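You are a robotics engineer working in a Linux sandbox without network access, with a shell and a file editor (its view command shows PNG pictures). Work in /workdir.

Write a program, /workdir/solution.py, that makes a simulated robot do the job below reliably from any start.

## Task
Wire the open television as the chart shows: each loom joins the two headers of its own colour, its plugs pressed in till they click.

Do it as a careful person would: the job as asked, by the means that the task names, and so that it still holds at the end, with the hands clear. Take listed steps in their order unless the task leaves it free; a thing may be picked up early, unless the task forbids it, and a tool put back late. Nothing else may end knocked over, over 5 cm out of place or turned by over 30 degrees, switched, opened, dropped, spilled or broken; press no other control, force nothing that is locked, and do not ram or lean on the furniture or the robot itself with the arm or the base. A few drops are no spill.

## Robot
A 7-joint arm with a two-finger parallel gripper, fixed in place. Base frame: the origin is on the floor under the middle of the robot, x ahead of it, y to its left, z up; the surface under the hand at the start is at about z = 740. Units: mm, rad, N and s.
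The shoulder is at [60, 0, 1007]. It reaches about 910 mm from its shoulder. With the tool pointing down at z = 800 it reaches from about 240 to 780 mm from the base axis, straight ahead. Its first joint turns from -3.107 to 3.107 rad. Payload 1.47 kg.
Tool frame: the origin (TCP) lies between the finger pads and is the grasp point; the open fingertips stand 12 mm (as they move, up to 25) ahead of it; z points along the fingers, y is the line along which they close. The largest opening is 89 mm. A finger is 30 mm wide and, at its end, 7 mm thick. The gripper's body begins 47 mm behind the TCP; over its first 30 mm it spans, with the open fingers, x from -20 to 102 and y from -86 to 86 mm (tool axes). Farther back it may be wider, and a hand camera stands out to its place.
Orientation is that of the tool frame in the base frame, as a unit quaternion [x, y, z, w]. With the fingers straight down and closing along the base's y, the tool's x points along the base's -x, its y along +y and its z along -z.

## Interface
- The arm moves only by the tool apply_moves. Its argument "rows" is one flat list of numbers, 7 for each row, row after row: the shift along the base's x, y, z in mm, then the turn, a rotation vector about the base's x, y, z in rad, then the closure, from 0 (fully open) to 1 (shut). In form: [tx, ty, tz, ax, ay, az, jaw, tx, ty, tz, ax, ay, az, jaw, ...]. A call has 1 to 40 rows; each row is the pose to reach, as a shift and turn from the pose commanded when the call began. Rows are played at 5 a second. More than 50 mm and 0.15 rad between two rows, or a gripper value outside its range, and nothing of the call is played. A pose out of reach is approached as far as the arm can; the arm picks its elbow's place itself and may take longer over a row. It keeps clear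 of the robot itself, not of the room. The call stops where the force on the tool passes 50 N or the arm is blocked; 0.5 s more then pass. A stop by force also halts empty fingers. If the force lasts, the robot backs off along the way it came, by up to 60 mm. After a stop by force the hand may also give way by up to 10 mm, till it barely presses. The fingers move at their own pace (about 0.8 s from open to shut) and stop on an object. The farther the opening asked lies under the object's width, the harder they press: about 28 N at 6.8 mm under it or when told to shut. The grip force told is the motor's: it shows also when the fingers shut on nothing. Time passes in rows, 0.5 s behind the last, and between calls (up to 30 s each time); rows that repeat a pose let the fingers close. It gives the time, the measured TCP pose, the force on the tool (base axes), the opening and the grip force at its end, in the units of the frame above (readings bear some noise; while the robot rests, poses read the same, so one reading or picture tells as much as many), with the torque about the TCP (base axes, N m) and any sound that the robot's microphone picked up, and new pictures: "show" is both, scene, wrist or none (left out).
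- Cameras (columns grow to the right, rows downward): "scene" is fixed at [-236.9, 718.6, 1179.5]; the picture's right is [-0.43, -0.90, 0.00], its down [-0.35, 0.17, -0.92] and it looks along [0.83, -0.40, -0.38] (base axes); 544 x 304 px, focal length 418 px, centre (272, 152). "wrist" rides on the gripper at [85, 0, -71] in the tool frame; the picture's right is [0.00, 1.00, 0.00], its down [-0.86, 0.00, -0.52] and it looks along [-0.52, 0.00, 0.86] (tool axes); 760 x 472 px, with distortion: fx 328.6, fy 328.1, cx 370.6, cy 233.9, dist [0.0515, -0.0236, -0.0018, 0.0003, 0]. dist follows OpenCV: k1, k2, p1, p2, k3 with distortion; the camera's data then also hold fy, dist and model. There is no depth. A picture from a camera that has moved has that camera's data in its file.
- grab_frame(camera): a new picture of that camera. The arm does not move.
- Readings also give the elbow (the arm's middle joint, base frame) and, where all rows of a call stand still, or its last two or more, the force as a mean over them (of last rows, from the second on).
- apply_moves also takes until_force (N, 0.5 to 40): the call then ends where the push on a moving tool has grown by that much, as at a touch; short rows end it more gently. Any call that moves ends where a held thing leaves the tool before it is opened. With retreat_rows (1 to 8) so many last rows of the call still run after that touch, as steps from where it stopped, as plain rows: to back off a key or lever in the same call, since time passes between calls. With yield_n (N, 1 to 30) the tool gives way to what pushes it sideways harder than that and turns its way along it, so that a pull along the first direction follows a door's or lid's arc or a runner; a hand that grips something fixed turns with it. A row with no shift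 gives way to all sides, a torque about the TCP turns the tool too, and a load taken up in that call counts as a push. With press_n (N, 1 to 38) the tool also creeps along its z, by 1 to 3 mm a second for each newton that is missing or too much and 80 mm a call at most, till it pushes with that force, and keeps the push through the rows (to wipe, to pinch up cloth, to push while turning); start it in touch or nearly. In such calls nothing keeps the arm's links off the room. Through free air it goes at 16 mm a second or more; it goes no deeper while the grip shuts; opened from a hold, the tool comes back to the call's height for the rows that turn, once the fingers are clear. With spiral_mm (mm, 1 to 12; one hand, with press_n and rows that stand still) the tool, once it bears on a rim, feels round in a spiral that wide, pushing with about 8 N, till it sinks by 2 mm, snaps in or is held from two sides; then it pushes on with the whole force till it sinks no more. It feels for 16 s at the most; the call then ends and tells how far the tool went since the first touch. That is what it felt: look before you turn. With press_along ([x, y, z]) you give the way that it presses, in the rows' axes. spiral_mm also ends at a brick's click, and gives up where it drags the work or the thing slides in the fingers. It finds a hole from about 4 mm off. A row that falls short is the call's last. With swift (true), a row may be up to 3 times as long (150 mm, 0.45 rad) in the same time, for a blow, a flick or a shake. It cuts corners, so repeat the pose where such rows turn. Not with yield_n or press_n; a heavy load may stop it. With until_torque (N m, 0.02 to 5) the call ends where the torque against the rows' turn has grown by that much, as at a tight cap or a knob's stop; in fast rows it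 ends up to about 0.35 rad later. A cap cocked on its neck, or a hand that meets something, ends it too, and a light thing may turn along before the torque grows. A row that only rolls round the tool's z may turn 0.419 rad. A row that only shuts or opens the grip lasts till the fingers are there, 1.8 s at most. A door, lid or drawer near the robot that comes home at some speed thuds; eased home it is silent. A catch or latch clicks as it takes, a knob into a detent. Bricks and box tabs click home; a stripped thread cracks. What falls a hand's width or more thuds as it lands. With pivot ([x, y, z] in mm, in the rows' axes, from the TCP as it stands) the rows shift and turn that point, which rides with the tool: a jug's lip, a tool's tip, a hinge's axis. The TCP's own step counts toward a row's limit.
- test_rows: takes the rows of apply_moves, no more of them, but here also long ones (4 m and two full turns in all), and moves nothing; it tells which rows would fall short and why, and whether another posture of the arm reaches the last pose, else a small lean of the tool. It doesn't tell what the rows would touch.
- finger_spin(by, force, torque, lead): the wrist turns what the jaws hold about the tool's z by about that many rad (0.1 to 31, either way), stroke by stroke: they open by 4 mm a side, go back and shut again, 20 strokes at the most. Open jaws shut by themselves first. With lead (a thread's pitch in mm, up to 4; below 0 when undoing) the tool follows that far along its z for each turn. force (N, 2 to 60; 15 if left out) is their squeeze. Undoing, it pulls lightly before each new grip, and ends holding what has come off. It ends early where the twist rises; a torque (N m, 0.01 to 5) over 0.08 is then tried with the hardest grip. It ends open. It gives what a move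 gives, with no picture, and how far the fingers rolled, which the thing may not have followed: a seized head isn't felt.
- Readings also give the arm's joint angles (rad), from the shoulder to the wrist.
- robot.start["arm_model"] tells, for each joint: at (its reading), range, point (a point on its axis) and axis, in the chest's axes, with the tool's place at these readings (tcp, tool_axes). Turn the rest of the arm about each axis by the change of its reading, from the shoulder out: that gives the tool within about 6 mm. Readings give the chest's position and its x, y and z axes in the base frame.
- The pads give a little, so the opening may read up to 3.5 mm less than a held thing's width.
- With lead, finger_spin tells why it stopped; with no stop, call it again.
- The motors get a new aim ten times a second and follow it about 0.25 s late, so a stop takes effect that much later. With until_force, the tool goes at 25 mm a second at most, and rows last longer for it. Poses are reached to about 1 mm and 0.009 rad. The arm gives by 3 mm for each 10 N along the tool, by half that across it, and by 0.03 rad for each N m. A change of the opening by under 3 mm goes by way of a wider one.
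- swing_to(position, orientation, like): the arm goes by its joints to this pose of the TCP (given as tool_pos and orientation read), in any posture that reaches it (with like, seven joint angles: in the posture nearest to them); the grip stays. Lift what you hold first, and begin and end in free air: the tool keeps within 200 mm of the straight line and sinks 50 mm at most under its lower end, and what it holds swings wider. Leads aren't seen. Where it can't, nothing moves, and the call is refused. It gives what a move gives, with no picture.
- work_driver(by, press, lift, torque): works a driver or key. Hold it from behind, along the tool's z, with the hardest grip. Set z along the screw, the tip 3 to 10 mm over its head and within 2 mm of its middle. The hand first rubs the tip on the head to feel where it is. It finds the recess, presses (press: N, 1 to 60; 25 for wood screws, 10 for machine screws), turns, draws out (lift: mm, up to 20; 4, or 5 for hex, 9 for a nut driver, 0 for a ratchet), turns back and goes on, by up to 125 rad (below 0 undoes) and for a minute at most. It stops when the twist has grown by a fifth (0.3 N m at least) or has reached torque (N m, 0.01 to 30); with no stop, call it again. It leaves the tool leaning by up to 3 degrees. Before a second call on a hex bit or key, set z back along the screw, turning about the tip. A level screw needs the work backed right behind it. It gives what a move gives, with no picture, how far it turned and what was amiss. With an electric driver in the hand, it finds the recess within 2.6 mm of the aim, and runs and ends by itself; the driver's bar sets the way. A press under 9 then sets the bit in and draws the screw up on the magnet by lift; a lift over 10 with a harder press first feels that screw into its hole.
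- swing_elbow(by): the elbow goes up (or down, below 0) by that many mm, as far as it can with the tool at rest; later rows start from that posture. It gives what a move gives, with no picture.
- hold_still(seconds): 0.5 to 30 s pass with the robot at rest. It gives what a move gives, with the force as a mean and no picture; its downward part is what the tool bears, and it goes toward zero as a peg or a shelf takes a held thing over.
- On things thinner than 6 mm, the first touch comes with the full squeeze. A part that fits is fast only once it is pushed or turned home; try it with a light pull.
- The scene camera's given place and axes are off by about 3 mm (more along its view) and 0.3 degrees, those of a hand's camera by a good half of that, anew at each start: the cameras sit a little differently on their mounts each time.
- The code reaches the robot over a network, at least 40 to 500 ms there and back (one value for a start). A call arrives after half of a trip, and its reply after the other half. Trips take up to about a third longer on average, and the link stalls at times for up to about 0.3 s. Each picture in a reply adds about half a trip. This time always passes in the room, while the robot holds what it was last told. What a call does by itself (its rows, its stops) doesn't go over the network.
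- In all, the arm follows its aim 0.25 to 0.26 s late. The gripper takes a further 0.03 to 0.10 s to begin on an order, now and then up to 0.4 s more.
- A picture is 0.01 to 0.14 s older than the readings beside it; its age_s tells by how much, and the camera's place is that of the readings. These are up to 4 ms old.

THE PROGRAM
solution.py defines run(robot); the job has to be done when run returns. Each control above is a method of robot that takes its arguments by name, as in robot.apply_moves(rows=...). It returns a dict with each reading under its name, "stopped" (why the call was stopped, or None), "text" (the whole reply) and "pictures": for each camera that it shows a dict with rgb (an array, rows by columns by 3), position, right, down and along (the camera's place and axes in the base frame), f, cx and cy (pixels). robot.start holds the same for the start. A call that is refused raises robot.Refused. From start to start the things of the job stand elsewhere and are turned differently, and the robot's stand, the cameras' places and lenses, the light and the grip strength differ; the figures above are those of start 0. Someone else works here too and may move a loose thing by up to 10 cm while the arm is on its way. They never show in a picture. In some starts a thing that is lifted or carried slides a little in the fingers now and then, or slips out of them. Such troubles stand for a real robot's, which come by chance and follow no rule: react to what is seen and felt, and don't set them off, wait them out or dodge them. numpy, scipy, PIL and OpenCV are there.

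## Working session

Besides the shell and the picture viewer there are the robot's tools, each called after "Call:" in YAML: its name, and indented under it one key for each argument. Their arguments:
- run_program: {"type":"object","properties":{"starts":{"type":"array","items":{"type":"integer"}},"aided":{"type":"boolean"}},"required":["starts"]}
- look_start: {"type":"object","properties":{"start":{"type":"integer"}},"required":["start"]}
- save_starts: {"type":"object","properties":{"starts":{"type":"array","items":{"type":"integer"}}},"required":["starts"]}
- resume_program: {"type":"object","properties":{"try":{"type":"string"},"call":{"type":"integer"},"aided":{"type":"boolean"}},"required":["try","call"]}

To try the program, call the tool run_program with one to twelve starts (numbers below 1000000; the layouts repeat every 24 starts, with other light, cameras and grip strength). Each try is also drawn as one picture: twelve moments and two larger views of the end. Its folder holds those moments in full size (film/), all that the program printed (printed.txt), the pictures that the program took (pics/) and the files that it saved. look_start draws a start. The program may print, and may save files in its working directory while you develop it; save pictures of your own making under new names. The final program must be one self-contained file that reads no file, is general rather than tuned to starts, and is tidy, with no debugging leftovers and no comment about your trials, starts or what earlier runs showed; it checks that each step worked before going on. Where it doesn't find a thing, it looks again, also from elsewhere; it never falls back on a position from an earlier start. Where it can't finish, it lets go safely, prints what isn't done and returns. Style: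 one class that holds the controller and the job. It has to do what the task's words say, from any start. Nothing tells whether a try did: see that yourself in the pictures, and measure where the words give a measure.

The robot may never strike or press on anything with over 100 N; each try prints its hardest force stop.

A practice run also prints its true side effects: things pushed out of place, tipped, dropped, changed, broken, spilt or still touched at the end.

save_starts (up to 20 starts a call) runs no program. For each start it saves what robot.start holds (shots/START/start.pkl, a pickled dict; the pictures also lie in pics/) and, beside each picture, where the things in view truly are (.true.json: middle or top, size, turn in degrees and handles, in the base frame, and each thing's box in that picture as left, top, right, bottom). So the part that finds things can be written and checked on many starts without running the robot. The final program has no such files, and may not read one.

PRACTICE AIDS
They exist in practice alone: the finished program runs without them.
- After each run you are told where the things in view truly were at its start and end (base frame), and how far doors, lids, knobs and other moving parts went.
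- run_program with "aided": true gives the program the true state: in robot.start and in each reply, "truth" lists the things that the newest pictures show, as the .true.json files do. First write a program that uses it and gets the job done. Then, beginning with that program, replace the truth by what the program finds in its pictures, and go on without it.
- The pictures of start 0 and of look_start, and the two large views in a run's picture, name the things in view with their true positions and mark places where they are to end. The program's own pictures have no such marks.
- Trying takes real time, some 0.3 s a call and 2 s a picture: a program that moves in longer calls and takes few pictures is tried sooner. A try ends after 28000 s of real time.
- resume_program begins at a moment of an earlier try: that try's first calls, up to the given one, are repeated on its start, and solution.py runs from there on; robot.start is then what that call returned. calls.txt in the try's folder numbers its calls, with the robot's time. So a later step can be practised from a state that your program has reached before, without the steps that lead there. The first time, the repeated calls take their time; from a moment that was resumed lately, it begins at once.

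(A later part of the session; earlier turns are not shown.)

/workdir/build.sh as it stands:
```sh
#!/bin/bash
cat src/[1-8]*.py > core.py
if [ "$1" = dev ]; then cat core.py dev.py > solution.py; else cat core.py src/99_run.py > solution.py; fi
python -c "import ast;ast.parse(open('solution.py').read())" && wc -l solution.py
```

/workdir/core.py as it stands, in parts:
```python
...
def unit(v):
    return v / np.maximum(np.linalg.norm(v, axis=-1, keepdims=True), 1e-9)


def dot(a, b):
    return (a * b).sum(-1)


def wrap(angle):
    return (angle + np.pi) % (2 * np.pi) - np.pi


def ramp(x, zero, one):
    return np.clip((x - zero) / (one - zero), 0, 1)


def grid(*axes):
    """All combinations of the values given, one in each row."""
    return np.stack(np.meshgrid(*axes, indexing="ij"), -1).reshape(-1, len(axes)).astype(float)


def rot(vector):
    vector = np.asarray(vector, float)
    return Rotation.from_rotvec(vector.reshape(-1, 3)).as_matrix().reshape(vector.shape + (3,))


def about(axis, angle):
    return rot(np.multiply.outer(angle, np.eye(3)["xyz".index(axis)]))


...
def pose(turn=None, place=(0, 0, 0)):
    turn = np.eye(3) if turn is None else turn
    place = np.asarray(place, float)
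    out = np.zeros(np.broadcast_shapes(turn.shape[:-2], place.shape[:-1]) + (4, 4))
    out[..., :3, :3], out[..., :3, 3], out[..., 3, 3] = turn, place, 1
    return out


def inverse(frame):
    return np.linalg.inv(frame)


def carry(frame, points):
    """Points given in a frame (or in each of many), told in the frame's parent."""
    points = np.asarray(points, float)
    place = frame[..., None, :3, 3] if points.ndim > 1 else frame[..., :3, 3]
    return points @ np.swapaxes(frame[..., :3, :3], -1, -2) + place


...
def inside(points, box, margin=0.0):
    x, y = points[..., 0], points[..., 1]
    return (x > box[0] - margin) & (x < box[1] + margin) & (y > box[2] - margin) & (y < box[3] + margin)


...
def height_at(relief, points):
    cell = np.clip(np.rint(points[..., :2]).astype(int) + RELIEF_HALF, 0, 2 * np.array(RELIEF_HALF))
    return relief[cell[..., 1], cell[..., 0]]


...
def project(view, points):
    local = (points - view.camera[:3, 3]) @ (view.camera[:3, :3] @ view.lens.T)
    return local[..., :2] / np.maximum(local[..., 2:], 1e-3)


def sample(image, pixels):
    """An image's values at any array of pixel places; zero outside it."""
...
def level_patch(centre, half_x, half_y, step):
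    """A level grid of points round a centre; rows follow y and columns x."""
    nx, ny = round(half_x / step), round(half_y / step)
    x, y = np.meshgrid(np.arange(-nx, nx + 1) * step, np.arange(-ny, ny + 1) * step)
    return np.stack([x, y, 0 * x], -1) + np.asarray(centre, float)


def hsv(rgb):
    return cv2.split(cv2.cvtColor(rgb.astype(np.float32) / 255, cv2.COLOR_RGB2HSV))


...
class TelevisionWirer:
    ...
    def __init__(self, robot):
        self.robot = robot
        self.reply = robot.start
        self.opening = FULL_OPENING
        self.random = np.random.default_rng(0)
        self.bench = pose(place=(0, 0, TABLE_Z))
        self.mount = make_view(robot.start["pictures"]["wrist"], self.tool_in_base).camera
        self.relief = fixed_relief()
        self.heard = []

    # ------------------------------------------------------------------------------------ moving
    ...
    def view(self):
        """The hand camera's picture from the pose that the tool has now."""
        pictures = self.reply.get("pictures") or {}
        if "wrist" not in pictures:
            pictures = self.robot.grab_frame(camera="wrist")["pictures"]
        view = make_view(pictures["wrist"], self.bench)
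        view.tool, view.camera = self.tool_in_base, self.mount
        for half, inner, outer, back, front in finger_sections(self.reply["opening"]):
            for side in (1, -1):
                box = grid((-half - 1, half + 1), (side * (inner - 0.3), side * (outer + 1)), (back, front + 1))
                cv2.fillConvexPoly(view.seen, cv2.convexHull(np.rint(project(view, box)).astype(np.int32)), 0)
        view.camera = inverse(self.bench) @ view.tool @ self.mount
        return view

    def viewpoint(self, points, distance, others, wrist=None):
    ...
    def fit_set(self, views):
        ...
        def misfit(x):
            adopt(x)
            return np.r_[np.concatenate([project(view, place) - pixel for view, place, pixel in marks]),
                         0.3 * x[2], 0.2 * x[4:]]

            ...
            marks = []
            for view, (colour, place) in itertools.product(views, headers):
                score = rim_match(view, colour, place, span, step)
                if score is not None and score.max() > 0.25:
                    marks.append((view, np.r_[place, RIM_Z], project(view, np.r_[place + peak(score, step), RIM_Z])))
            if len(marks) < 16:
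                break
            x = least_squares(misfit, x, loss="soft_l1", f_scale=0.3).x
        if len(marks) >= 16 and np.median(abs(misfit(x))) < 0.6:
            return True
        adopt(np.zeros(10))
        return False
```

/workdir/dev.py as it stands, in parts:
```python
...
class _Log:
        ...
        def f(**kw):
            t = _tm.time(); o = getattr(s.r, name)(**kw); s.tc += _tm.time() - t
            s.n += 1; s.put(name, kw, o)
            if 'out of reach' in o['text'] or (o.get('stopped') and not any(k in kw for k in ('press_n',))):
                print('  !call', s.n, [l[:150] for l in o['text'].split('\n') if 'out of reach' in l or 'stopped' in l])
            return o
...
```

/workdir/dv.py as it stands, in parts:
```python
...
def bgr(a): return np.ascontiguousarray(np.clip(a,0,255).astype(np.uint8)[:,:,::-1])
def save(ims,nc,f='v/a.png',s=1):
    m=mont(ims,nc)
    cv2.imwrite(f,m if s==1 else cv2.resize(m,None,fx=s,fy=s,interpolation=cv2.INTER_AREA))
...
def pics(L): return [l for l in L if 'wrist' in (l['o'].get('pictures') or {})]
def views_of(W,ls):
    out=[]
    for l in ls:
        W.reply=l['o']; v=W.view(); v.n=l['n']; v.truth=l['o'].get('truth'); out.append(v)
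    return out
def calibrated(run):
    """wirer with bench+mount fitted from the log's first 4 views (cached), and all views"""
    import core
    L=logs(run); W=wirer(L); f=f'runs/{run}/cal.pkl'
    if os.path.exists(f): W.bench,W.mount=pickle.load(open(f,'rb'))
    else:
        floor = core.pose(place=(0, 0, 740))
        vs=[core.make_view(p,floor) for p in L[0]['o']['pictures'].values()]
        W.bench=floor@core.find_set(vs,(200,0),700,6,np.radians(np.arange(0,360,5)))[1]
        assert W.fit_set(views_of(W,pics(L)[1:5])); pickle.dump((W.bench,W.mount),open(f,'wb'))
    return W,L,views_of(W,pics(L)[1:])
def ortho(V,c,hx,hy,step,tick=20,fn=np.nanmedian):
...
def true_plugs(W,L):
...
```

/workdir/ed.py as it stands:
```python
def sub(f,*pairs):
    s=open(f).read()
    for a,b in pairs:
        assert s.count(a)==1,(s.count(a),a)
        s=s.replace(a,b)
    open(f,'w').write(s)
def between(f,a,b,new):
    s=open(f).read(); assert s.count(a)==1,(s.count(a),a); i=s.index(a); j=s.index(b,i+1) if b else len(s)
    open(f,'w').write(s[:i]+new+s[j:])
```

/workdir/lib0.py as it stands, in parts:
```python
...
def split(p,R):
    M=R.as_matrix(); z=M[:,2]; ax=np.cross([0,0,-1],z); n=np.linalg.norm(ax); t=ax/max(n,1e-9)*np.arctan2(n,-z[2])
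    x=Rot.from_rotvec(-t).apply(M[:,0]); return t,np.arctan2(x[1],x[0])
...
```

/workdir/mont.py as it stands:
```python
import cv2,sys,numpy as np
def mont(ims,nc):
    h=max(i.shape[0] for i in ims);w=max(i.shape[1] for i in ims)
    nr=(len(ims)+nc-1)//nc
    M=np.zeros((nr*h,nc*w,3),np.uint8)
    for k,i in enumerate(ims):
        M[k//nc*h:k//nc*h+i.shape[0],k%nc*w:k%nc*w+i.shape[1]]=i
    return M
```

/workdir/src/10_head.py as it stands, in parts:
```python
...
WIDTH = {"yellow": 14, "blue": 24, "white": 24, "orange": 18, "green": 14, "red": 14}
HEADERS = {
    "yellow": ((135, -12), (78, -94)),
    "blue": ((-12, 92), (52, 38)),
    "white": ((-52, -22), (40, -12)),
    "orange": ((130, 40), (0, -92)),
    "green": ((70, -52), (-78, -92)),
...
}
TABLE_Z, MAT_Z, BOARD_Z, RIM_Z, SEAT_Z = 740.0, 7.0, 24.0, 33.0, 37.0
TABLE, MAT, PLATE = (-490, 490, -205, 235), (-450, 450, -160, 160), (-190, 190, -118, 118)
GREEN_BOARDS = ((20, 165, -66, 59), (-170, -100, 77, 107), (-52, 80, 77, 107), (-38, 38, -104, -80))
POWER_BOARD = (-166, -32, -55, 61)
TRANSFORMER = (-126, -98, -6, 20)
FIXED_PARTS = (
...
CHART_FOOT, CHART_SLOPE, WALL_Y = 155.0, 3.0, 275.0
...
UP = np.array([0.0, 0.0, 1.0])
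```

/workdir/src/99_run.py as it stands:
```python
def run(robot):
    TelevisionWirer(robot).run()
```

View /workdir/v/a.png

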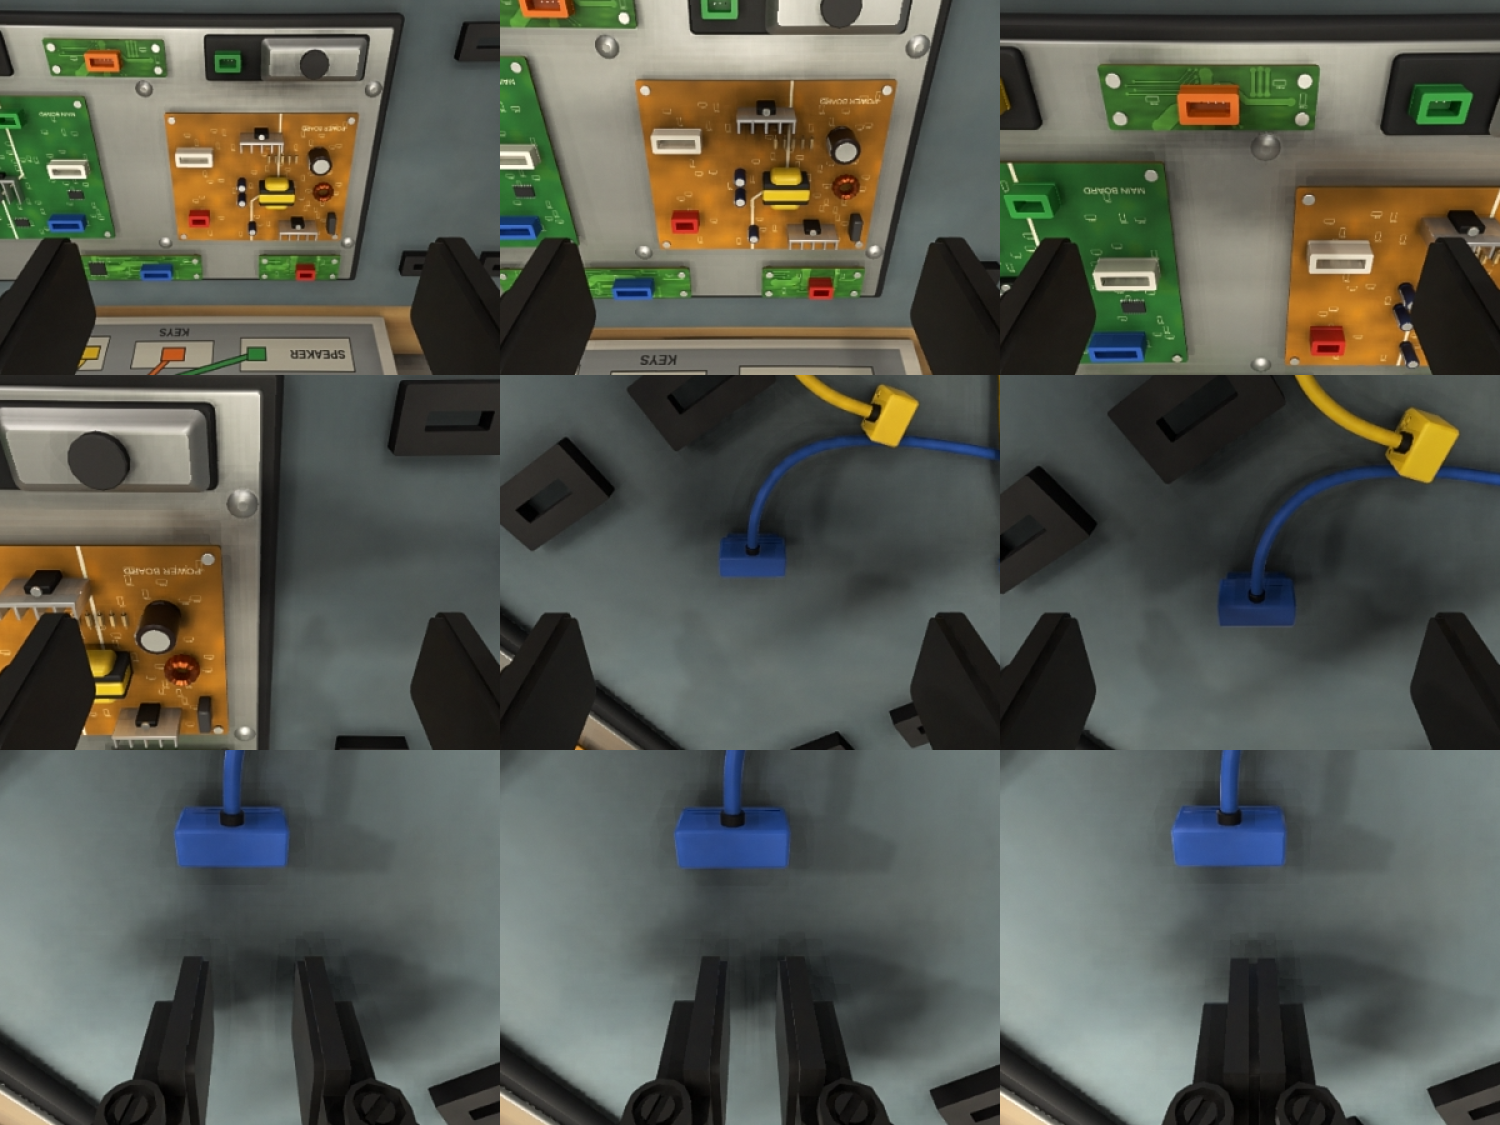

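```bash
cd /workdir && python - <<'E'
from ed import *
sub('src/10_head.py',('TABLE_Z, MAT_Z,','''LENGTH = {"yellow": 200, "blue": 185, "white": 192, "orange": 285, "green": 253, "red": 205}
# For each colour: four hues in degrees between which it fades in and out, and its least saturation.
HUES = {"yellow": (35, 41, 56, 66, 0.55), "blue": (202, 212, 232, 245, 0.46), "orange": (8, 14, 24, 29, 0.6),
        "green": (105, 118, 145, 165, 0.35), "red": (-25, -10, 7, 13, 0.47)}
MAT_COLOUR = np.array([0.39, 0.45, 0.51])
LEAD_RADIUS, LEAD_ROOT = 1.8, np.array([0.0, 4.5, 6.0])
TABLE_Z, MAT_Z,'''))
E
cat > src/35_colour.py <<'E'
def mat_colour(views):
    """The colour that the mat has in the views."""
    places = np.vstack([grid(np.arange(-200, 201, 10), (-145, 145), (MAT_Z,)),
                        grid((-260, -230, 230, 260), np.arange(-70, 71, 10), (MAT_Z,))])
    pixels = [project(view, places) for view in views]
    return np.median(np.vstack([sample(view.rgb, at)[sample(view.seen, at) > 0.9]
                                for view, at in zip(views, pixels)]), 0)


def develop(view, balance):
    """Scale a view's colours so that lit white is 1, and find the strength and direction of its edges."""
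    rgb = view.rgb - np.maximum(view.rgb - 205, 0) - 50 * np.log(1 - np.maximum(view.rgb - 205, 0) / 52)
    rgb = rgb * balance
    places = grid(np.arange(-440, 441, 8), np.arange(-150, 151, 8), (MAT_Z,))
    boards = inside(places, GREEN_BOARDS[0], -5) | inside(places, POWER_BOARD, -5)
    places[boards, 2] = BOARD_Z
    pixels = project(view, places[boards | ~inside(places, PLATE, 15)])
    levels = sample(rgb[..., 1], pixels)[sample(view.seen, pixels) > 0.9]
    level = np.percentile(levels if len(levels) > 30 else rgb[..., 1], 60)
    view.colours = (rgb * MAT_COLOUR[1] / level).astype(np.float32)
    logs = np.log(view.colours + 0.08)
    dx, dy = cv2.Scharr(logs, -1, 1, 0) / 32, cv2.Scharr(logs, -1, 0, 1) / 32
    size = np.sqrt((dx * dx + dy * dy).mean(2)) + 1e-6
    ridge = cv2.dilate(size, np.ones((3, 3)))
    view.edges = (np.dstack([(dx * dx - dy * dy).mean(2), 2 * (dx * dy).mean(2), size * size])
                  * (view.seen / (ridge * (ridge + 0.05)))[..., None])
    view.clues = {}


def covered(view, boxes):
    """A mask of the pixels that show any of the upright boxes (spans in x, y and z)."""
    mask = np.zeros(view.seen.shape, np.float32)
    for box in boxes:
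        points = grid(np.linspace(*box[:2], 25), np.linspace(*box[2:4], 13), box[4:])
        points = points[dot(points - view.camera[:3, 3], view.camera[:3, 2]) > 10]
        if len(points) > 2:
            cv2.fillConvexPoly(mask, cv2.convexHull(np.rint(project(view, points)).astype(np.int32)), 1)
    return mask


def likeness(view, colour):
    """For each pixel from 0 to 1: whether it may be of the colour, and whether it surely is a loom's."""
    hue, sat, val = hsv(view.colours * 255)
    half = WIDTH[colour] / 2 + 1.7
    twins = [(x - half, x + half, y - 6.2, y + 6.2, BOARD_Z, RIM_Z) for x, y in HEADERS[colour]]
    doubt = covered(view, twins + [(*TRANSFORMER, BOARD_Z, 40)] * (colour == "yellow"))
    if colour == "white":
        red, green, blue = cv2.split(view.colours / (val[..., None] + 1e-3))
        may = (ramp(red - blue, -0.16, -0.08) * ramp(red - blue, 0.36, 0.24)
               * ramp(abs(green - (red + blue) / 2), 0.2, 0.1) * ramp(val, 0.25, 0.4))
        steel = covered(view, [(-184, 184, -112, 112, 20)]) - covered(
            view, [(*board, BOARD_Z) for board in (POWER_BOARD, *GREEN_BOARDS)])
        room = 1 - covered(view, [(*TABLE, 0)]) + covered(view, [(-210, 210, CHART_FOOT, WALL_Y, 0)])
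        doubt += np.maximum(steel, 0) + 0.8 * room
    else:
        first, low, high, last, least = HUES[colour]
        hue = (hue - first + 60) % 360 + first - 60
        may = ramp(hue, first, low) * ramp(hue, last, high) * ramp(sat, least - 0.1, least + 0.05)
        may *= ramp(val, 0.08, 0.16)
        if colour == "green":
            doubt += covered(view, [(*board, 20, BOARD_Z) for board in GREEN_BOARDS]) * ramp(val, 0.65, 0.45)
    return may, may * ramp(doubt, 1, 0)


def clues(view, colour, blur):
    """Layers that speak for a loom's part: the pixels' colour, then the edges that border on it."""
    if colour not in view.clues:
        may, sure = likeness(view, colour)
        layers = np.dstack([view.seen * (1.1 * sure + 0.9 * may - 1),
                            view.edges * cv2.dilate(cv2.blur(may, (3, 3)), np.ones((5, 5)))[..., None]])
        view.clues = {colour: {0: layers.astype(np.float32)}}
    known = view.clues[colour]
    if blur not in known:
        known[blur] = cv2.GaussianBlur(known[0], (0, 0), blur)
        known[blur][..., 1:] *= np.hypot(1, 1.2 * blur)
    return known[blur]


def edge_support(values, run):
    """How strongly sampled clues show an edge that runs in the given direction of the picture."""
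    x, y = run[..., 0], run[..., 1]
    aligned = (values[..., 1] * (y * y - x * x) - 2 * values[..., 2] * x * y) / (x * x + y * y + 1e-6)
    return np.maximum(1.4 * aligned - 0.4 * values[..., 3], 0)


E
cat > src/40_plug.py <<'E'
# ------------------------------------------------------------------------------------------- plugs

def box_samples(count):
    """For the three near faces and nine edges of a box seen from its positive corner: points on them."""
    along, inner = (np.arange(count) + 0.5) / count * 1.8 - 0.9, np.linspace(-0.68, 0.68, count - 1)
    faces = [np.roll(grid((1,), inner, inner), axis, 1) for axis in range(3)]
    edges = [np.roll(grid(along, (b,), (c,)), axis, 1) for axis in range(3) for b, c in ((1, -1), (-1, 1), (1, 1))]
    return np.vstack(faces).astype(np.float32), np.vstack(edges).astype(np.float32)


def plug_boxes(colour):
    """The middle and the half sizes of a plug's body, its nose and the first bit of its lead."""
    half = WIDTH[colour] / 2
    return np.array([[(0, 0, 3), (half, 4.5, 7)], [(0, 0, -7), (half - 2, 2.6, 3)], [(0, 10, 6), (1.5, 3, 1.5)]],
                    np.float32)


def plug_corners(colour):
    return np.vstack([middle + half * grid(*[(-1, 1)] * 3) for middle, half in plug_boxes(colour)[:2]])


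def plug_support(view, colour, poses, blur):
    """How well a plug at each of the poses explains the colours and the edges in a view."""
    turn = np.swapaxes(poses[:, :3, :3], 1, 2).astype(np.float32)
    offset = (poses[:, :3, 3] - view.camera[:3, 3]).astype(np.float32)
    to_pixels = (view.camera[:3, :3] @ view.lens.T).astype(np.float32)
    axes, origin = turn @ to_pixels, offset @ to_pixels
    sight = -unit(dot(turn, offset[:, None]))
    sight = np.where(sight < 0, sight - 1e-4, sight + 1e-4)[:, None]
    runs = axes[..., :2] - axes[..., 2:] * (origin[:, :2] / origin[:, 2:])[:, None]
    scale = view.lens[0, 0] / max(np.median(origin[:, 2]), 60)
    layers = clues(view, colour, max(round(2 * blur * scale), 1) / 2)
    boxes = plug_boxes(colour)
    score = 0
    for index, (middle, half) in enumerate(boxes):
        faces, edges = BOX_SAMPLES[index > 0]
        points = middle + np.vstack([faces, edges]) * (half - 0.15) * np.sign(sight)
        pixels = points @ axes + origin[:, None]
        values = sample(layers, pixels[..., :2] / np.maximum(pixels[..., 2:], 1))
        if index:
            near, reach = (boxes[0, 0] - points) / sight, boxes[0, 1] / abs(sight)
            enter, leave = near - reach, near + reach
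            values *= (np.maximum(np.maximum(enter[..., 0], enter[..., 1]), enter[..., 2]) - 0.5
                       > np.minimum(np.minimum(leave[..., 0], leave[..., 1]), leave[..., 2]))[..., None]
        colours = values[:, :len(faces), 0].reshape(len(poses), 3, -1).mean(2)
        lines = edge_support(values[:, len(faces):].reshape(len(poses), 3, -1, 4), runs[:, :, None]).mean(2)
        score += dot(colours, 4 * half.prod() / half * abs(sight[:, 0]))
        score += dot(lines, 24 * half * np.sqrt(abs(1 - sight[:, 0] ** 2)))
    return score / (20 * WIDTH[colour] + 130)


def plug_score(views, colour, poses, blur, relief):
    corners = carry(poses, plug_corners(colour))
    sunk = np.maximum((height_at(relief, corners) - corners[..., 2]).max(1) - 1, 0)
    support = sum(plug_support(view, colour, poses, blur) for view in views) / len(views)
    return support - 0.03 * sunk + 0.015 * (poses[:, 2, 2] - 1)


def climb(poses, score, random, spreads, brood=40):
    """Improve each pose by rounds of random steps, as wide in mm as the spreads say."""
    for spread in spreads:
        steps = random.normal(0, spread, (len(poses), brood, 6)) * random.uniform(0.3, 1.2, (len(poses), brood, 1))
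        steps[:, 0] = 0
        trials = poses[:, None] @ pose(rot(steps[..., 3:] / 7), steps[..., :3])
        scores = score(trials.reshape(-1, 4, 4)).reshape(len(poses), brood)
        best = np.take_along_axis(steps, np.argsort(-scores)[:, :5, None], 1)
        step = (0.4, 0.25, 0.15, 0.1, 0.1) @ best
        poses = poses @ pose(rot(step[:, 3:] / 7), step[:, :3])
    scores = score(poses)
    order = np.argsort(-scores)
    return poses[order], scores[order]


def fit_plug(views, colour, seeds, relief, random):
    """The plug that best explains the views, sought from the given poses."""
    def at(blur):
        return lambda poses: plug_score(views, colour, poses, blur, relief)

    poses, _ = climb(climb(seeds, at(1.5), random, ())[0][:16], at(1.5), random, (1.8, 1.5, 1.2, 0.9), 24)
    body = pose(place=plug_boxes(colour)[0, 0])
    flips = body @ pose(Rotation.create_group("O").as_matrix()) @ inverse(body)
    poses, _ = climb(poses[:6], at(0.8), random, (0.9, 0.7, 0.5))
    others = climb(poses[0] @ flips, at(0.8), random, ())[0][:8]
    poses, _ = climb(np.concatenate([poses[1:3], others]), at(0.8), random, (0.7, 0.5, 0.4), 30)
    poses, scores = climb(poses[:3], at(0.4), random, (0.4, 0.3, 0.25, 0.2, 0.15))
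    return SimpleNamespace(pose=poses[0], score=scores[0])


def any_turn(place, random, count=1200):
    """Poses round a place: turned every way, and half of them nearly upright."""
    turns = Rotation.from_quat(random.normal(size=(count, 4))).as_matrix()
    turns[::2] = rot(random.normal(0, 0.2, (count // 2, 3))) @ about("z", random.uniform(0, 2 * np.pi, count // 2))
    return pose(turns, place + random.normal(0, 1.2, (count, 3))) @ pose(place=(0, 0, -2))


def blobs(views, colour, box, relief, count):
    """The places in a box (spans in x and y) where all views show a lump of the colour."""
    ground = level_patch((np.mean(box[:2]), np.mean(box[2:]), 0), np.ptp(box[:2]) / 2, np.ptp(box[2:]) / 2, 3)
    cells = (ground + np.arange(4, 66, 3)[:, None, None, None] * UP).astype(np.float32)
    total, weight = 0, 0.5
    for view in views:
        scale = view.lens[0, 0] / max(dot(ground.mean((0, 1)) + 25 * UP - view.camera[:3, 3], view.camera[:3, 2]), 100)
        pixels = project(view, cells)
        seen = sample(view.seen, pixels)
        total = total + seen * np.log(0.55 + 0.45 * sample(clues(view, colour, round(3 * scale))[..., 0], pixels))
        weight = weight + seen
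    score = np.exp((total - 0.5) / weight) * (cells[..., 2] > height_at(relief, cells) + 3) * (weight > 2.4)
    tops = (score == ndimage.maximum_filter(score, (9, 7, 7))) & (score > 0.4)
    return cells[tops][np.argsort(-score[tops])[:count]]


BOX_SAMPLES = box_samples(4), box_samples(3)


E
python - <<'E'
from ed import *
sub('src/60_ctrl.py',("        view.camera = inverse(self.bench) @ view.tool @ self.mount\n        return view","        view.camera = inverse(self.bench) @ view.tool @ self.mount\n        develop(view, self.balance)\n        return view"),
("        self.heard = []\n","        self.balance = np.ones(3)\n        self.heard = []\n"),
("        if len(marks) >= 16 and np.median(abs(misfit(x))) < 0.6:\n","        if len(marks) >= 16 and np.median(abs(misfit(x))) < 0.6:\n            self.balance = MAT_COLOUR / mat_colour(views)\n"))
sub('dv.py',("    return W,L,views_of(W,pics(L)[1:])","    W.balance=core.MAT_COLOUR/core.mat_colour(views_of(W,pics(L)[1:5]))\n    return W,L,(views_of(W,pics(L)[1:]) if allv else None)"),("def calibrated(run):","def calibrated(run,allv=True):"))
E
cat >> dv.py <<'E'
def draw_plug(v,colour,P,size=150,half=22,col=(255,0,255),extra=(),gain=1):
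    import core
    c=core.project(v,P[:3,3]); d=core.dot(P[:3,3]-v.camera[:3,3],v.camera[:3,2]); s=size/(2*half*v.lens[0,0]/max(d,30))
    M=np.array([[s,0,size/2-s*c[0]],[0,s,size/2-s*c[1]]])
    im=cv2.warpAffine(bgr(v.rgb*gain),M,(size,size),flags=cv2.INTER_CUBIC)
    for Q,cl in [(P,col)]+list(extra):
        if cl is None: continue
        cam=core.carry(core.inverse(Q),v.camera[:3,3])
        for i,(m,h) in enumerate(core.plug_boxes(colour)):
            for ax in range(3):
                for b,cc in ((1,-1),(-1,1),(1,1)) if i<2 else ((0,0),):
                    if i==2 and ax!=1: continue
                    e=m+h*np.sign(cam)*np.roll(np.array([[-1,b,cc],[1,b,cc]]),ax,1)
                    p=np.clip((core.project(v,core.carry(Q,e))*s+M[:,2])*16,-1e6,1e6).astype(int)
                    cv2.line(im,tuple(map(int,p[0])),tuple(map(int,p[1])),cl if i==0 else (255,255,0),1,cv2.LINE_AA,4)
    return im
def label(im,t,y=12): cv2.putText(im,t,(2,y),0,.4,(0,0,0),3); cv2.putText(im,t,(2,y),0,.4,(255,255,255),1); return im
def yaw_tilt(P): return np.degrees([np.arctan2(P[1,0],P[0,0]),np.arccos(np.clip(P[2,2],-1,1))])
E
./build.sh dev; cat > /tmp/a.py <<'E'
from dv import *
from core import *
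ims=[]
for s in map(int,sys.argv[1:]):
    W,L,V=calibrated(f'013_start{s}'); T=true_plugs(W,L)
    ground=cv2.erode(W.relief,np.ones((5,5)))
    for c in WIDTH:
        left=c in('yellow','blue','white'); vs=V[4:7] if left else V[7:10]
        t=time.time(); B=blobs(vs,c,(-520,-130,-230,250) if left else (130,520,-230,250),ground,3); t1=time.time()-t
        for b in B:
            t=time.time(); f=fit_plug(vs,c,any_turn(b,W.random),ground,W.random)
            tr=min(T.get(c,[(np.eye(4),0)]),key=lambda q:np.linalg.norm(q[0][:3,3]-f.pose[:3,3]))
            e=f.pose[:3,3]-tr[0][:3,3]; yt=yaw_tilt(f.pose)
            print(s,c,b.round(),'%.2f'%f.score,*((e.round(1),'dyaw %.0f tilt %.0f/%d'%(np.degrees(wrap(np.radians(yt[0]-yaw_tilt(tr[0])[0]))),yt[1],tr[1])) if np.linalg.norm(e)<12 else ('--',yt.round())),'t %.1f %.1f'%(t1,time.time()-t))
            ims+=[label(draw_plug(v,c,f.pose,125),'%.2f'%f.score) for v in vs]
save(ims,12)
E
python /tmp/a.py 0 5
```

```text
752 solution.py
0 yellow [-388.   13.   22.] 0.87 [0.7 0.8 0.7] dyaw -0 tilt 2/0 t 0.2 0.3
0 yellow [-361.  -62.   22.] 0.97 [ 0.4 -0.2  0.3] dyaw -0 tilt 1/1 t 0.2 0.2
0 yellow [-379. -107.   19.] 0.15 -- [-106.   89.] t 0.2 0.2
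0 blue [-379.   34.   22.] 0.91 [0.1 0.6 0.5] dyaw 1 tilt 2/0 t 0.2 0.3
0 blue [-298.  -44.   19.] 1.01 [ 0.4 -0.5  0.5] dyaw -0 tilt 3/3 t 0.2 0.2
0 blue [-325.  -50.   43.] 0.27 -- [-19.  38.] t 0.2 0.2
0 white [-412. -146.   13.] 0.85 -- [179.  83.] t 0.2 0.3
0 white [-391. -146.   13.] 0.87 -- [-180.   85.] t 0.2 0.2
0 white [-379. -146.   13.] 0.87 -- [-180.   84.] t 0.2 0.2
0 orange [205.   4.  19.] 0.99 -- [129.  31.] t 0.3 0.3
0 orange [ 352. -167.   13.] 0.61 [-0.8 -0.7  0.6] dyaw -2 tilt 29/31 t 0.3 0.3
0 orange [ 313. -128.   19.] 0.10 -- [135.   9.] t 0.3 0.3
0 green [ 247. -152.   22.] 0.87 [-1.1 -0.3 -0.4] dyaw 0 tilt 1/0 t 0.3 0.3
0 green [ 229. -122.   19.] 0.06 -- [173.  50.] t 0.3 0.3
0 green [151.   1.  28.] 0.15 -- [88. 67.] t 0.3 0.3
0 red [229. -71.  19.] 0.99 [-0.6 -0.4 -0.6] dyaw 0 tilt 11/9 t 0.3 0.4
0 red [ 196. -170.   16.] 0.83 [-0.5 -0.4 -0. ] dyaw 0 tilt 11/11 t 0.3 0.3
0 red [ 196. -113.   13.] 0.04 -- [-8. 75.] t 0.3 0.3
5 yellow [-232.  232.   16.] 0.93 [ 0.4 -0.1  1. ] dyaw -0 tilt 6/3 t 0.2 0.3
5 yellow [-265.   49.   19.] 0.87 [1.  0.1 0.1] dyaw 1 tilt 4/5 t 0.2 0.3
5 yellow [-265.   94.   19.] 0.14 -- [20. 77.] t 0.2 0.2
5 blue [-376.   28.   19.] 1.03 [ 1.1  0.3 -0.4] dyaw -1 tilt 2/0 t 0.2 0.4
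5 blue [-274.   -2.   22.] 0.88 [-0.6  0.3  0.1] dyaw -3 tilt 3/2 t 0.2 0.2
5 blue [-355.   64.   16.] 0.08 -- [-131.    9.] t 0.2 0.2
5 white [-313. -191.    4.] 0.81 -- [-179.   72.] t 0.2 0.2
5 white [-295. -191.    4.] 0.82 -- [-1. 90.] t 0.2 0.2
5 white [-394. -146.   13.] 0.80 -- [-0. 71.] t 0.2 0.2
5 orange [472.  97.   7.] 0.82 [ 0.3 -0.   0.7] dyaw 0 tilt 14/12 t 0.2 0.3
5 orange [442. 106.  16.] 0.80 [ 1.4  0.7 -0.1] dyaw -0 tilt 8/12 t 0.2 0.3
5 orange [496. 160.   4.] -0.08 -- [-164.   66.] t 0.2 0.3
5 green [ 283. -101.   19.] 0.95 [ 0.2  0.6 -0. ] dyaw 1 tilt 1/0 t 0.2 0.3
5 green [ 295. -146.   19.] 0.79 [-0.4  0.4 -0.6] dyaw 1 tilt 1/0 t 0.2 0.3
5 green [154.   7.  28.] 0.39 -- [-2. 80.] t 0.2 0.3
5 red [220.  52.  22.] 0.91 [ 0.2  0.4 -0.2] dyaw 1 tilt 8/11 t 0.2 0.2
5 red [325. -71.  19.] 0.91 [0.5 0.4 0.7] dyaw 1 tilt 8/2 t 0.2 0.2
5 red [310. -20.  13.] 0.05 -- [11. 82.] t 0.2 0.2
```

```bash
cd /workdir && python - <<'E'
from ed import *
sub('src/10_head.py',('TRANSFORMER = (-126, -98, -6, 20)','TRANSFORMER, LABEL = (-126, -98, -6, 20), (-442, -358, -158, -136)'))
sub('src/35_colour.py',("room = 1 - covered(view, [(*TABLE, 0)]) + covered(view, [(-210, 210, CHART_FOOT, WALL_Y, 0)])\n        doubt += np.maximum(steel, 0) + 0.8 * room",
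"room = (1 - covered(view, [(*MAT, MAT_Z)])) * ramp(cv2.blur(may, (91, 91)), 0.2, 0.4)\n        doubt += np.maximum(steel, 0) + room + covered(view, [(*LABEL, MAT_Z)])"))
E
cat > src/45_lead.py <<'E'
# ------------------------------------------------------------------------------------------- leads

def lead_support(views, colour, points, runs):
    """How well a lead through each point, running the given way, explains the views: -1 to 1."""
    total, weight = 0, 0
    for view in views:
        sight = points - view.camera[:3, 3]
        scale = view.lens[0, 0] / max(dot(sight[0], view.camera[:3, 2]), 60)
        layers = clues(view, colour, max(round(0.7 * scale), 1))
        side = LEAD_RADIUS * unit(np.cross(runs, sight))
        pixels = project(view, np.stack([points, points + side, points - side, points + runs]))
        values = sample(layers, pixels[:3])
        flanks = edge_support(values[1:], pixels[3] - pixels[0])
        seen = sample(view.seen, pixels[0])
        total = total + np.maximum(0.6 * values[0, :, 0] + 0.6 * flanks.min(0) + 0.3 * flanks.mean(0), -0.4)
        weight = weight + seen
    return total / np.maximum(weight, 2)


def trace_lead(views, colour, plug, relief, length):
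    """Follow the lead from a plug: its points, LEAD_STEP apart, and the support for each."""
    bends = np.vstack([[(0, 0)]] + [size * np.column_stack([np.cos(turn), np.sin(turn)]) for size, turn in (
        (0.13, np.arange(6) * np.pi / 3), (0.28, (np.arange(8) + 0.5) * np.pi / 4), (0.5, np.arange(8) * np.pi / 4))])
    effort = 1.1 * dot(bends, bends)
    points, runs, scores = carry(plug, LEAD_ROOT)[None], plug[None, :3, 1], np.zeros(1)
    history = []
    for _ in range(int(length / LEAD_STEP)):
        side = unit(np.cross(runs, (0.01, 0.02, 1)))
        runs = unit(runs[:, None] + bends @ np.stack([side, np.cross(side, runs)], 1)).reshape(-1, 3)
        parents = np.repeat(np.arange(len(points)), len(bends))
        points = points[parents] + LEAD_STEP * runs
        support = lead_support(views, colour, points - LEAD_STEP / 2 * runs, runs)
        sunk = np.maximum(height_at(relief, points) - points[:, 2], 0) * inside(points, MAT)
        scores = (scores[:, None] - effort).ravel() + support - 0.2 * sunk - 0.1 * runs[:, 2] ** 2
        order = np.argsort(-scores)[:1500]
        cells = np.rint(np.column_stack([points[order] / 1.5, runs[order] * 3])) @ (307.0 ** np.arange(6))
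        kept = order[np.sort(np.unique(cells, return_index=True)[1])[:150]]
        points, runs, scores = points[kept], runs[kept], scores[kept]
        history.append((points, support[kept], parents[kept]))
    path, index = [], 0
    for points, support, parents in history[::-1]:
        path.append((*points[index], support[index]))
        index = parents[index]
    path = np.array(path[::-1])
    return path[:, :3], path[:, 3]


E
python - <<'E'
from ed import *
sub('src/10_head.py',('LEAD_RADIUS, LEAD_ROOT = 1.8, ','LEAD_RADIUS, LEAD_STEP, LEAD_ROOT = 1.8, 4.0, '))
E
cat >> dv.py <<'E'
def draw_lead(im,v,P,col=(255,0,255),sup=None):
    import core
    for i,p in enumerate(core.project(v,P)):
        if abs(p).max()<3000: cv2.circle(im,(int(p[0]*16),int(p[1]*16)),16,col if sup is None or sup[i]>.25 else (0,0,0),-1,cv2.LINE_AA,4)
E
./build.sh dev; cat > /tmp/a.py <<'E'
from dv import *
from core import *
ims=[]
for s in map(int,sys.argv[1:]):
    W,L,V=calibrated(f'013_start{s}'); T=true_plugs(W,L)
    ground=cv2.erode(W.relief,np.ones((5,5))); I={4:bgr(V[4].rgb),8:bgr(V[8].rgb)}
    for c in WIDTH:
        left=c in('yellow','blue','white'); vs=V[4:7] if left else V[7:10]
        B=blobs(vs,c,(-520,-130,-230,250) if left else (130,520,-230,250),ground,3)
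        F=sorted([fit_plug(vs,c,any_turn(b,W.random),ground,W.random) for b in B],key=lambda f:-f.score)
        t=time.time(); P,sup=trace_lead(vs,c,F[0].pose,ground,LENGTH[c]+40)
        d=np.linalg.norm(P-carry(F[1].pose,LEAD_ROOT),axis=1) if len(F)>1 else np.ones(len(P)); k=d.argmin()
        print(s,c,np.array([f.score for f in F]),'len',4*k+4,'miss %.1f sup %.2f low %d'%(d[k],sup[:k].mean(),(sup[:k]<.25).sum()),'t %.2f'%(time.time()-t))
        j=4 if left else 8; draw_lead(I[j],V[j],P,sup=sup)
    ims+=[I[4][:360],I[8][:360]]
save(ims[:8],2)
E
python /tmp/a.py 2 4 8 14 17 20 0 5
```

```text
799 solution.py
2 yellow [ 0.72  0.67 -0.05] len 200 miss 3.9 sup 0.97 low 0 t 0.23
2 blue [ 1.04  1.02 -0.05] len 192 miss 0.9 sup 0.88 low 6 t 0.21
2 white [0.75 0.52 0.06] len 188 miss 2.8 sup 0.94 low 1 t 0.21
2 orange [ 0.93  0.75 -0.04] len 268 miss 9.0 sup 0.67 low 15 t 0.31
2 green [0.91 0.77 0.36] len 152 miss 14.5 sup 0.67 low 5 t 0.27
2 red [0.9  0.89 0.28] len 200 miss 0.7 sup 0.97 low 0 t 0.22
4 yellow [0.93 0.92 0.04] len 200 miss 4.6 sup 1.07 low 0 t 0.22
4 blue [1.07 0.56 0.11] len 220 miss 27.3 sup 0.88 low 0 t 0.21
4 white [0.96 0.95 0.2 ] len 192 miss 3.3 sup 0.81 low 6 t 0.21
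4 orange [0.98 0.91 0.18] len 268 miss 2.7 sup 0.99 low 0 t 0.31
4 green [0.99 0.95 0.26] len 252 miss 1.6 sup 0.87 low 8 t 0.27
4 red [0.97 0.95 0.01] len 200 miss 2.9 sup 1.12 low 0 t 0.22
8 yellow [0.86 0.68 0.27] len 204 miss 1.2 sup 1.19 low 0 t 0.22
8 blue [0.98 0.9  0.19] len 192 miss 1.8 sup 1.09 low 0 t 0.20
8 white [0.76 0.74 0.22] len 188 miss 3.1 sup 1.07 low 0 t 0.21
8 orange [0.92 0.91 0.05] len 272 miss 1.2 sup 0.88 low 0 t 0.29
8 green [0.92 0.88 0.27] len 252 miss 1.2 sup 0.97 low 2 t 0.27
8 red [0.88 0.85 0.1 ] len 204 miss 1.6 sup 1.11 low 0 t 0.22
14 yellow [1.04 0.93 0.08] len 204 miss 1.7 sup 0.98 low 2 t 0.22
14 blue [1.06 1.05 0.59] len 164 miss 13.8 sup 0.91 low 0 t 0.22
14 white [0.98 0.35 0.31] len 188 miss 11.5 sup 1.18 low 0 t 0.22
14 orange [0.86 0.61 0.11] len 276 miss 1.6 sup 1.13 low 0 t 0.31
14 green [0.94 0.91 0.39] len 252 miss 3.3 sup 1.08 low 0 t 0.28
14 red [0.99 0.92] len 200 miss 1.2 sup 0.83 low 3 t 0.23
17 yellow [0.77 0.69 0.26] len 192 miss 16.4 sup 1.16 low 0 t 0.22
17 blue [0.99 0.94 0.1 ] len 192 miss 1.8 sup 1.14 low 0 t 0.21
17 white [1.05 0.83 0.59] len 192 miss 1.4 sup 1.20 low 0 t 0.22
17 orange [0.93 0.84 0.03] len 272 miss 0.8 sup 0.89 low 0 t 0.26
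17 green [0.94 0.89 0.13] len 252 miss 2.5 sup 0.94 low 0 t 0.21
17 red [0.83 0.24 0.23] len 208 miss 2.6 sup 1.06 low 0 t 0.22
20 yellow [0.86 0.75 0.12] len 200 miss 3.2 sup 0.75 low 0 t 0.16
20 blue [ 1.07  0.63 -0.03] len 192 miss 2.6 sup 0.99 low 0 t 0.16
20 white [0.93 0.64 0.64] len 164 miss 11.2 sup 1.08 low 0 t 0.15
20 orange [0.92 0.87 0.12] len 272 miss 1.6 sup 0.90 low 2 t 0.23
20 green [0.91 0.89 0.44] len 252 miss 2.1 sup 0.99 low 1 t 0.20
20 red [ 0.96  0.92 -0.02] len 204 miss 0.8 sup 1.07 low 0 t 0.23
0 yellow [0.97 0.87 0.15] len 204 miss 1.4 sup 1.07 low 0 t 0.17
0 blue [1.01 0.91 0.27] len 192 miss 0.9 sup 0.93 low 2 t 0.14
0 white [1.   0.56 0.08] len 192 miss 2.2 sup 1.12 low 1 t 0.15
0 orange [0.99 0.61 0.1 ] len 272 miss 8.7 sup 1.06 low 0 t 0.22
0 green [0.87 0.15 0.06] len 60 miss 140.8 sup 1.02 low 0 t 0.20
0 red [0.99 0.83 0.04] len 200 miss 1.4 sup 0.86 low 6 t 0.16
5 yellow [0.93 0.87 0.14] len 200 miss 2.3 sup 0.97 low 0 t 0.28
5 blue [1.03 0.88 0.08] len 192 miss 1.8 sup 1.03 low 0 t 0.26
5 white [0.87 0.71 0.22] len 192 miss 1.4 sup 0.85 low 0 t 0.28
5 orange [ 0.82  0.8  -0.08] len 4 miss 26.4 sup nan low 0 t 0.44
5 green [0.95 0.79 0.39] len 252 miss 2.1 sup 0.81 low 0 t 0.36
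5 red [0.91 0.91 0.05] len 208 miss 2.2 sup 0.98 low 1 t 0.16/tmp/a.py:13: RuntimeWarning: Mean of empty slice.
  print(s,c,np.array([f.score for f in F]),'len',4*k+4,'miss %.1f sup %.2f low %d'%(d[k],sup[:k].mean(),(sup[:k]<.25).sum()),'t %.2f'%(time.time()-t))
numpy/_core/_methods.py:144: RuntimeWarning: invalid value encountered in scalar divide
  ret = ret.dtype.type(ret / rcount)
```

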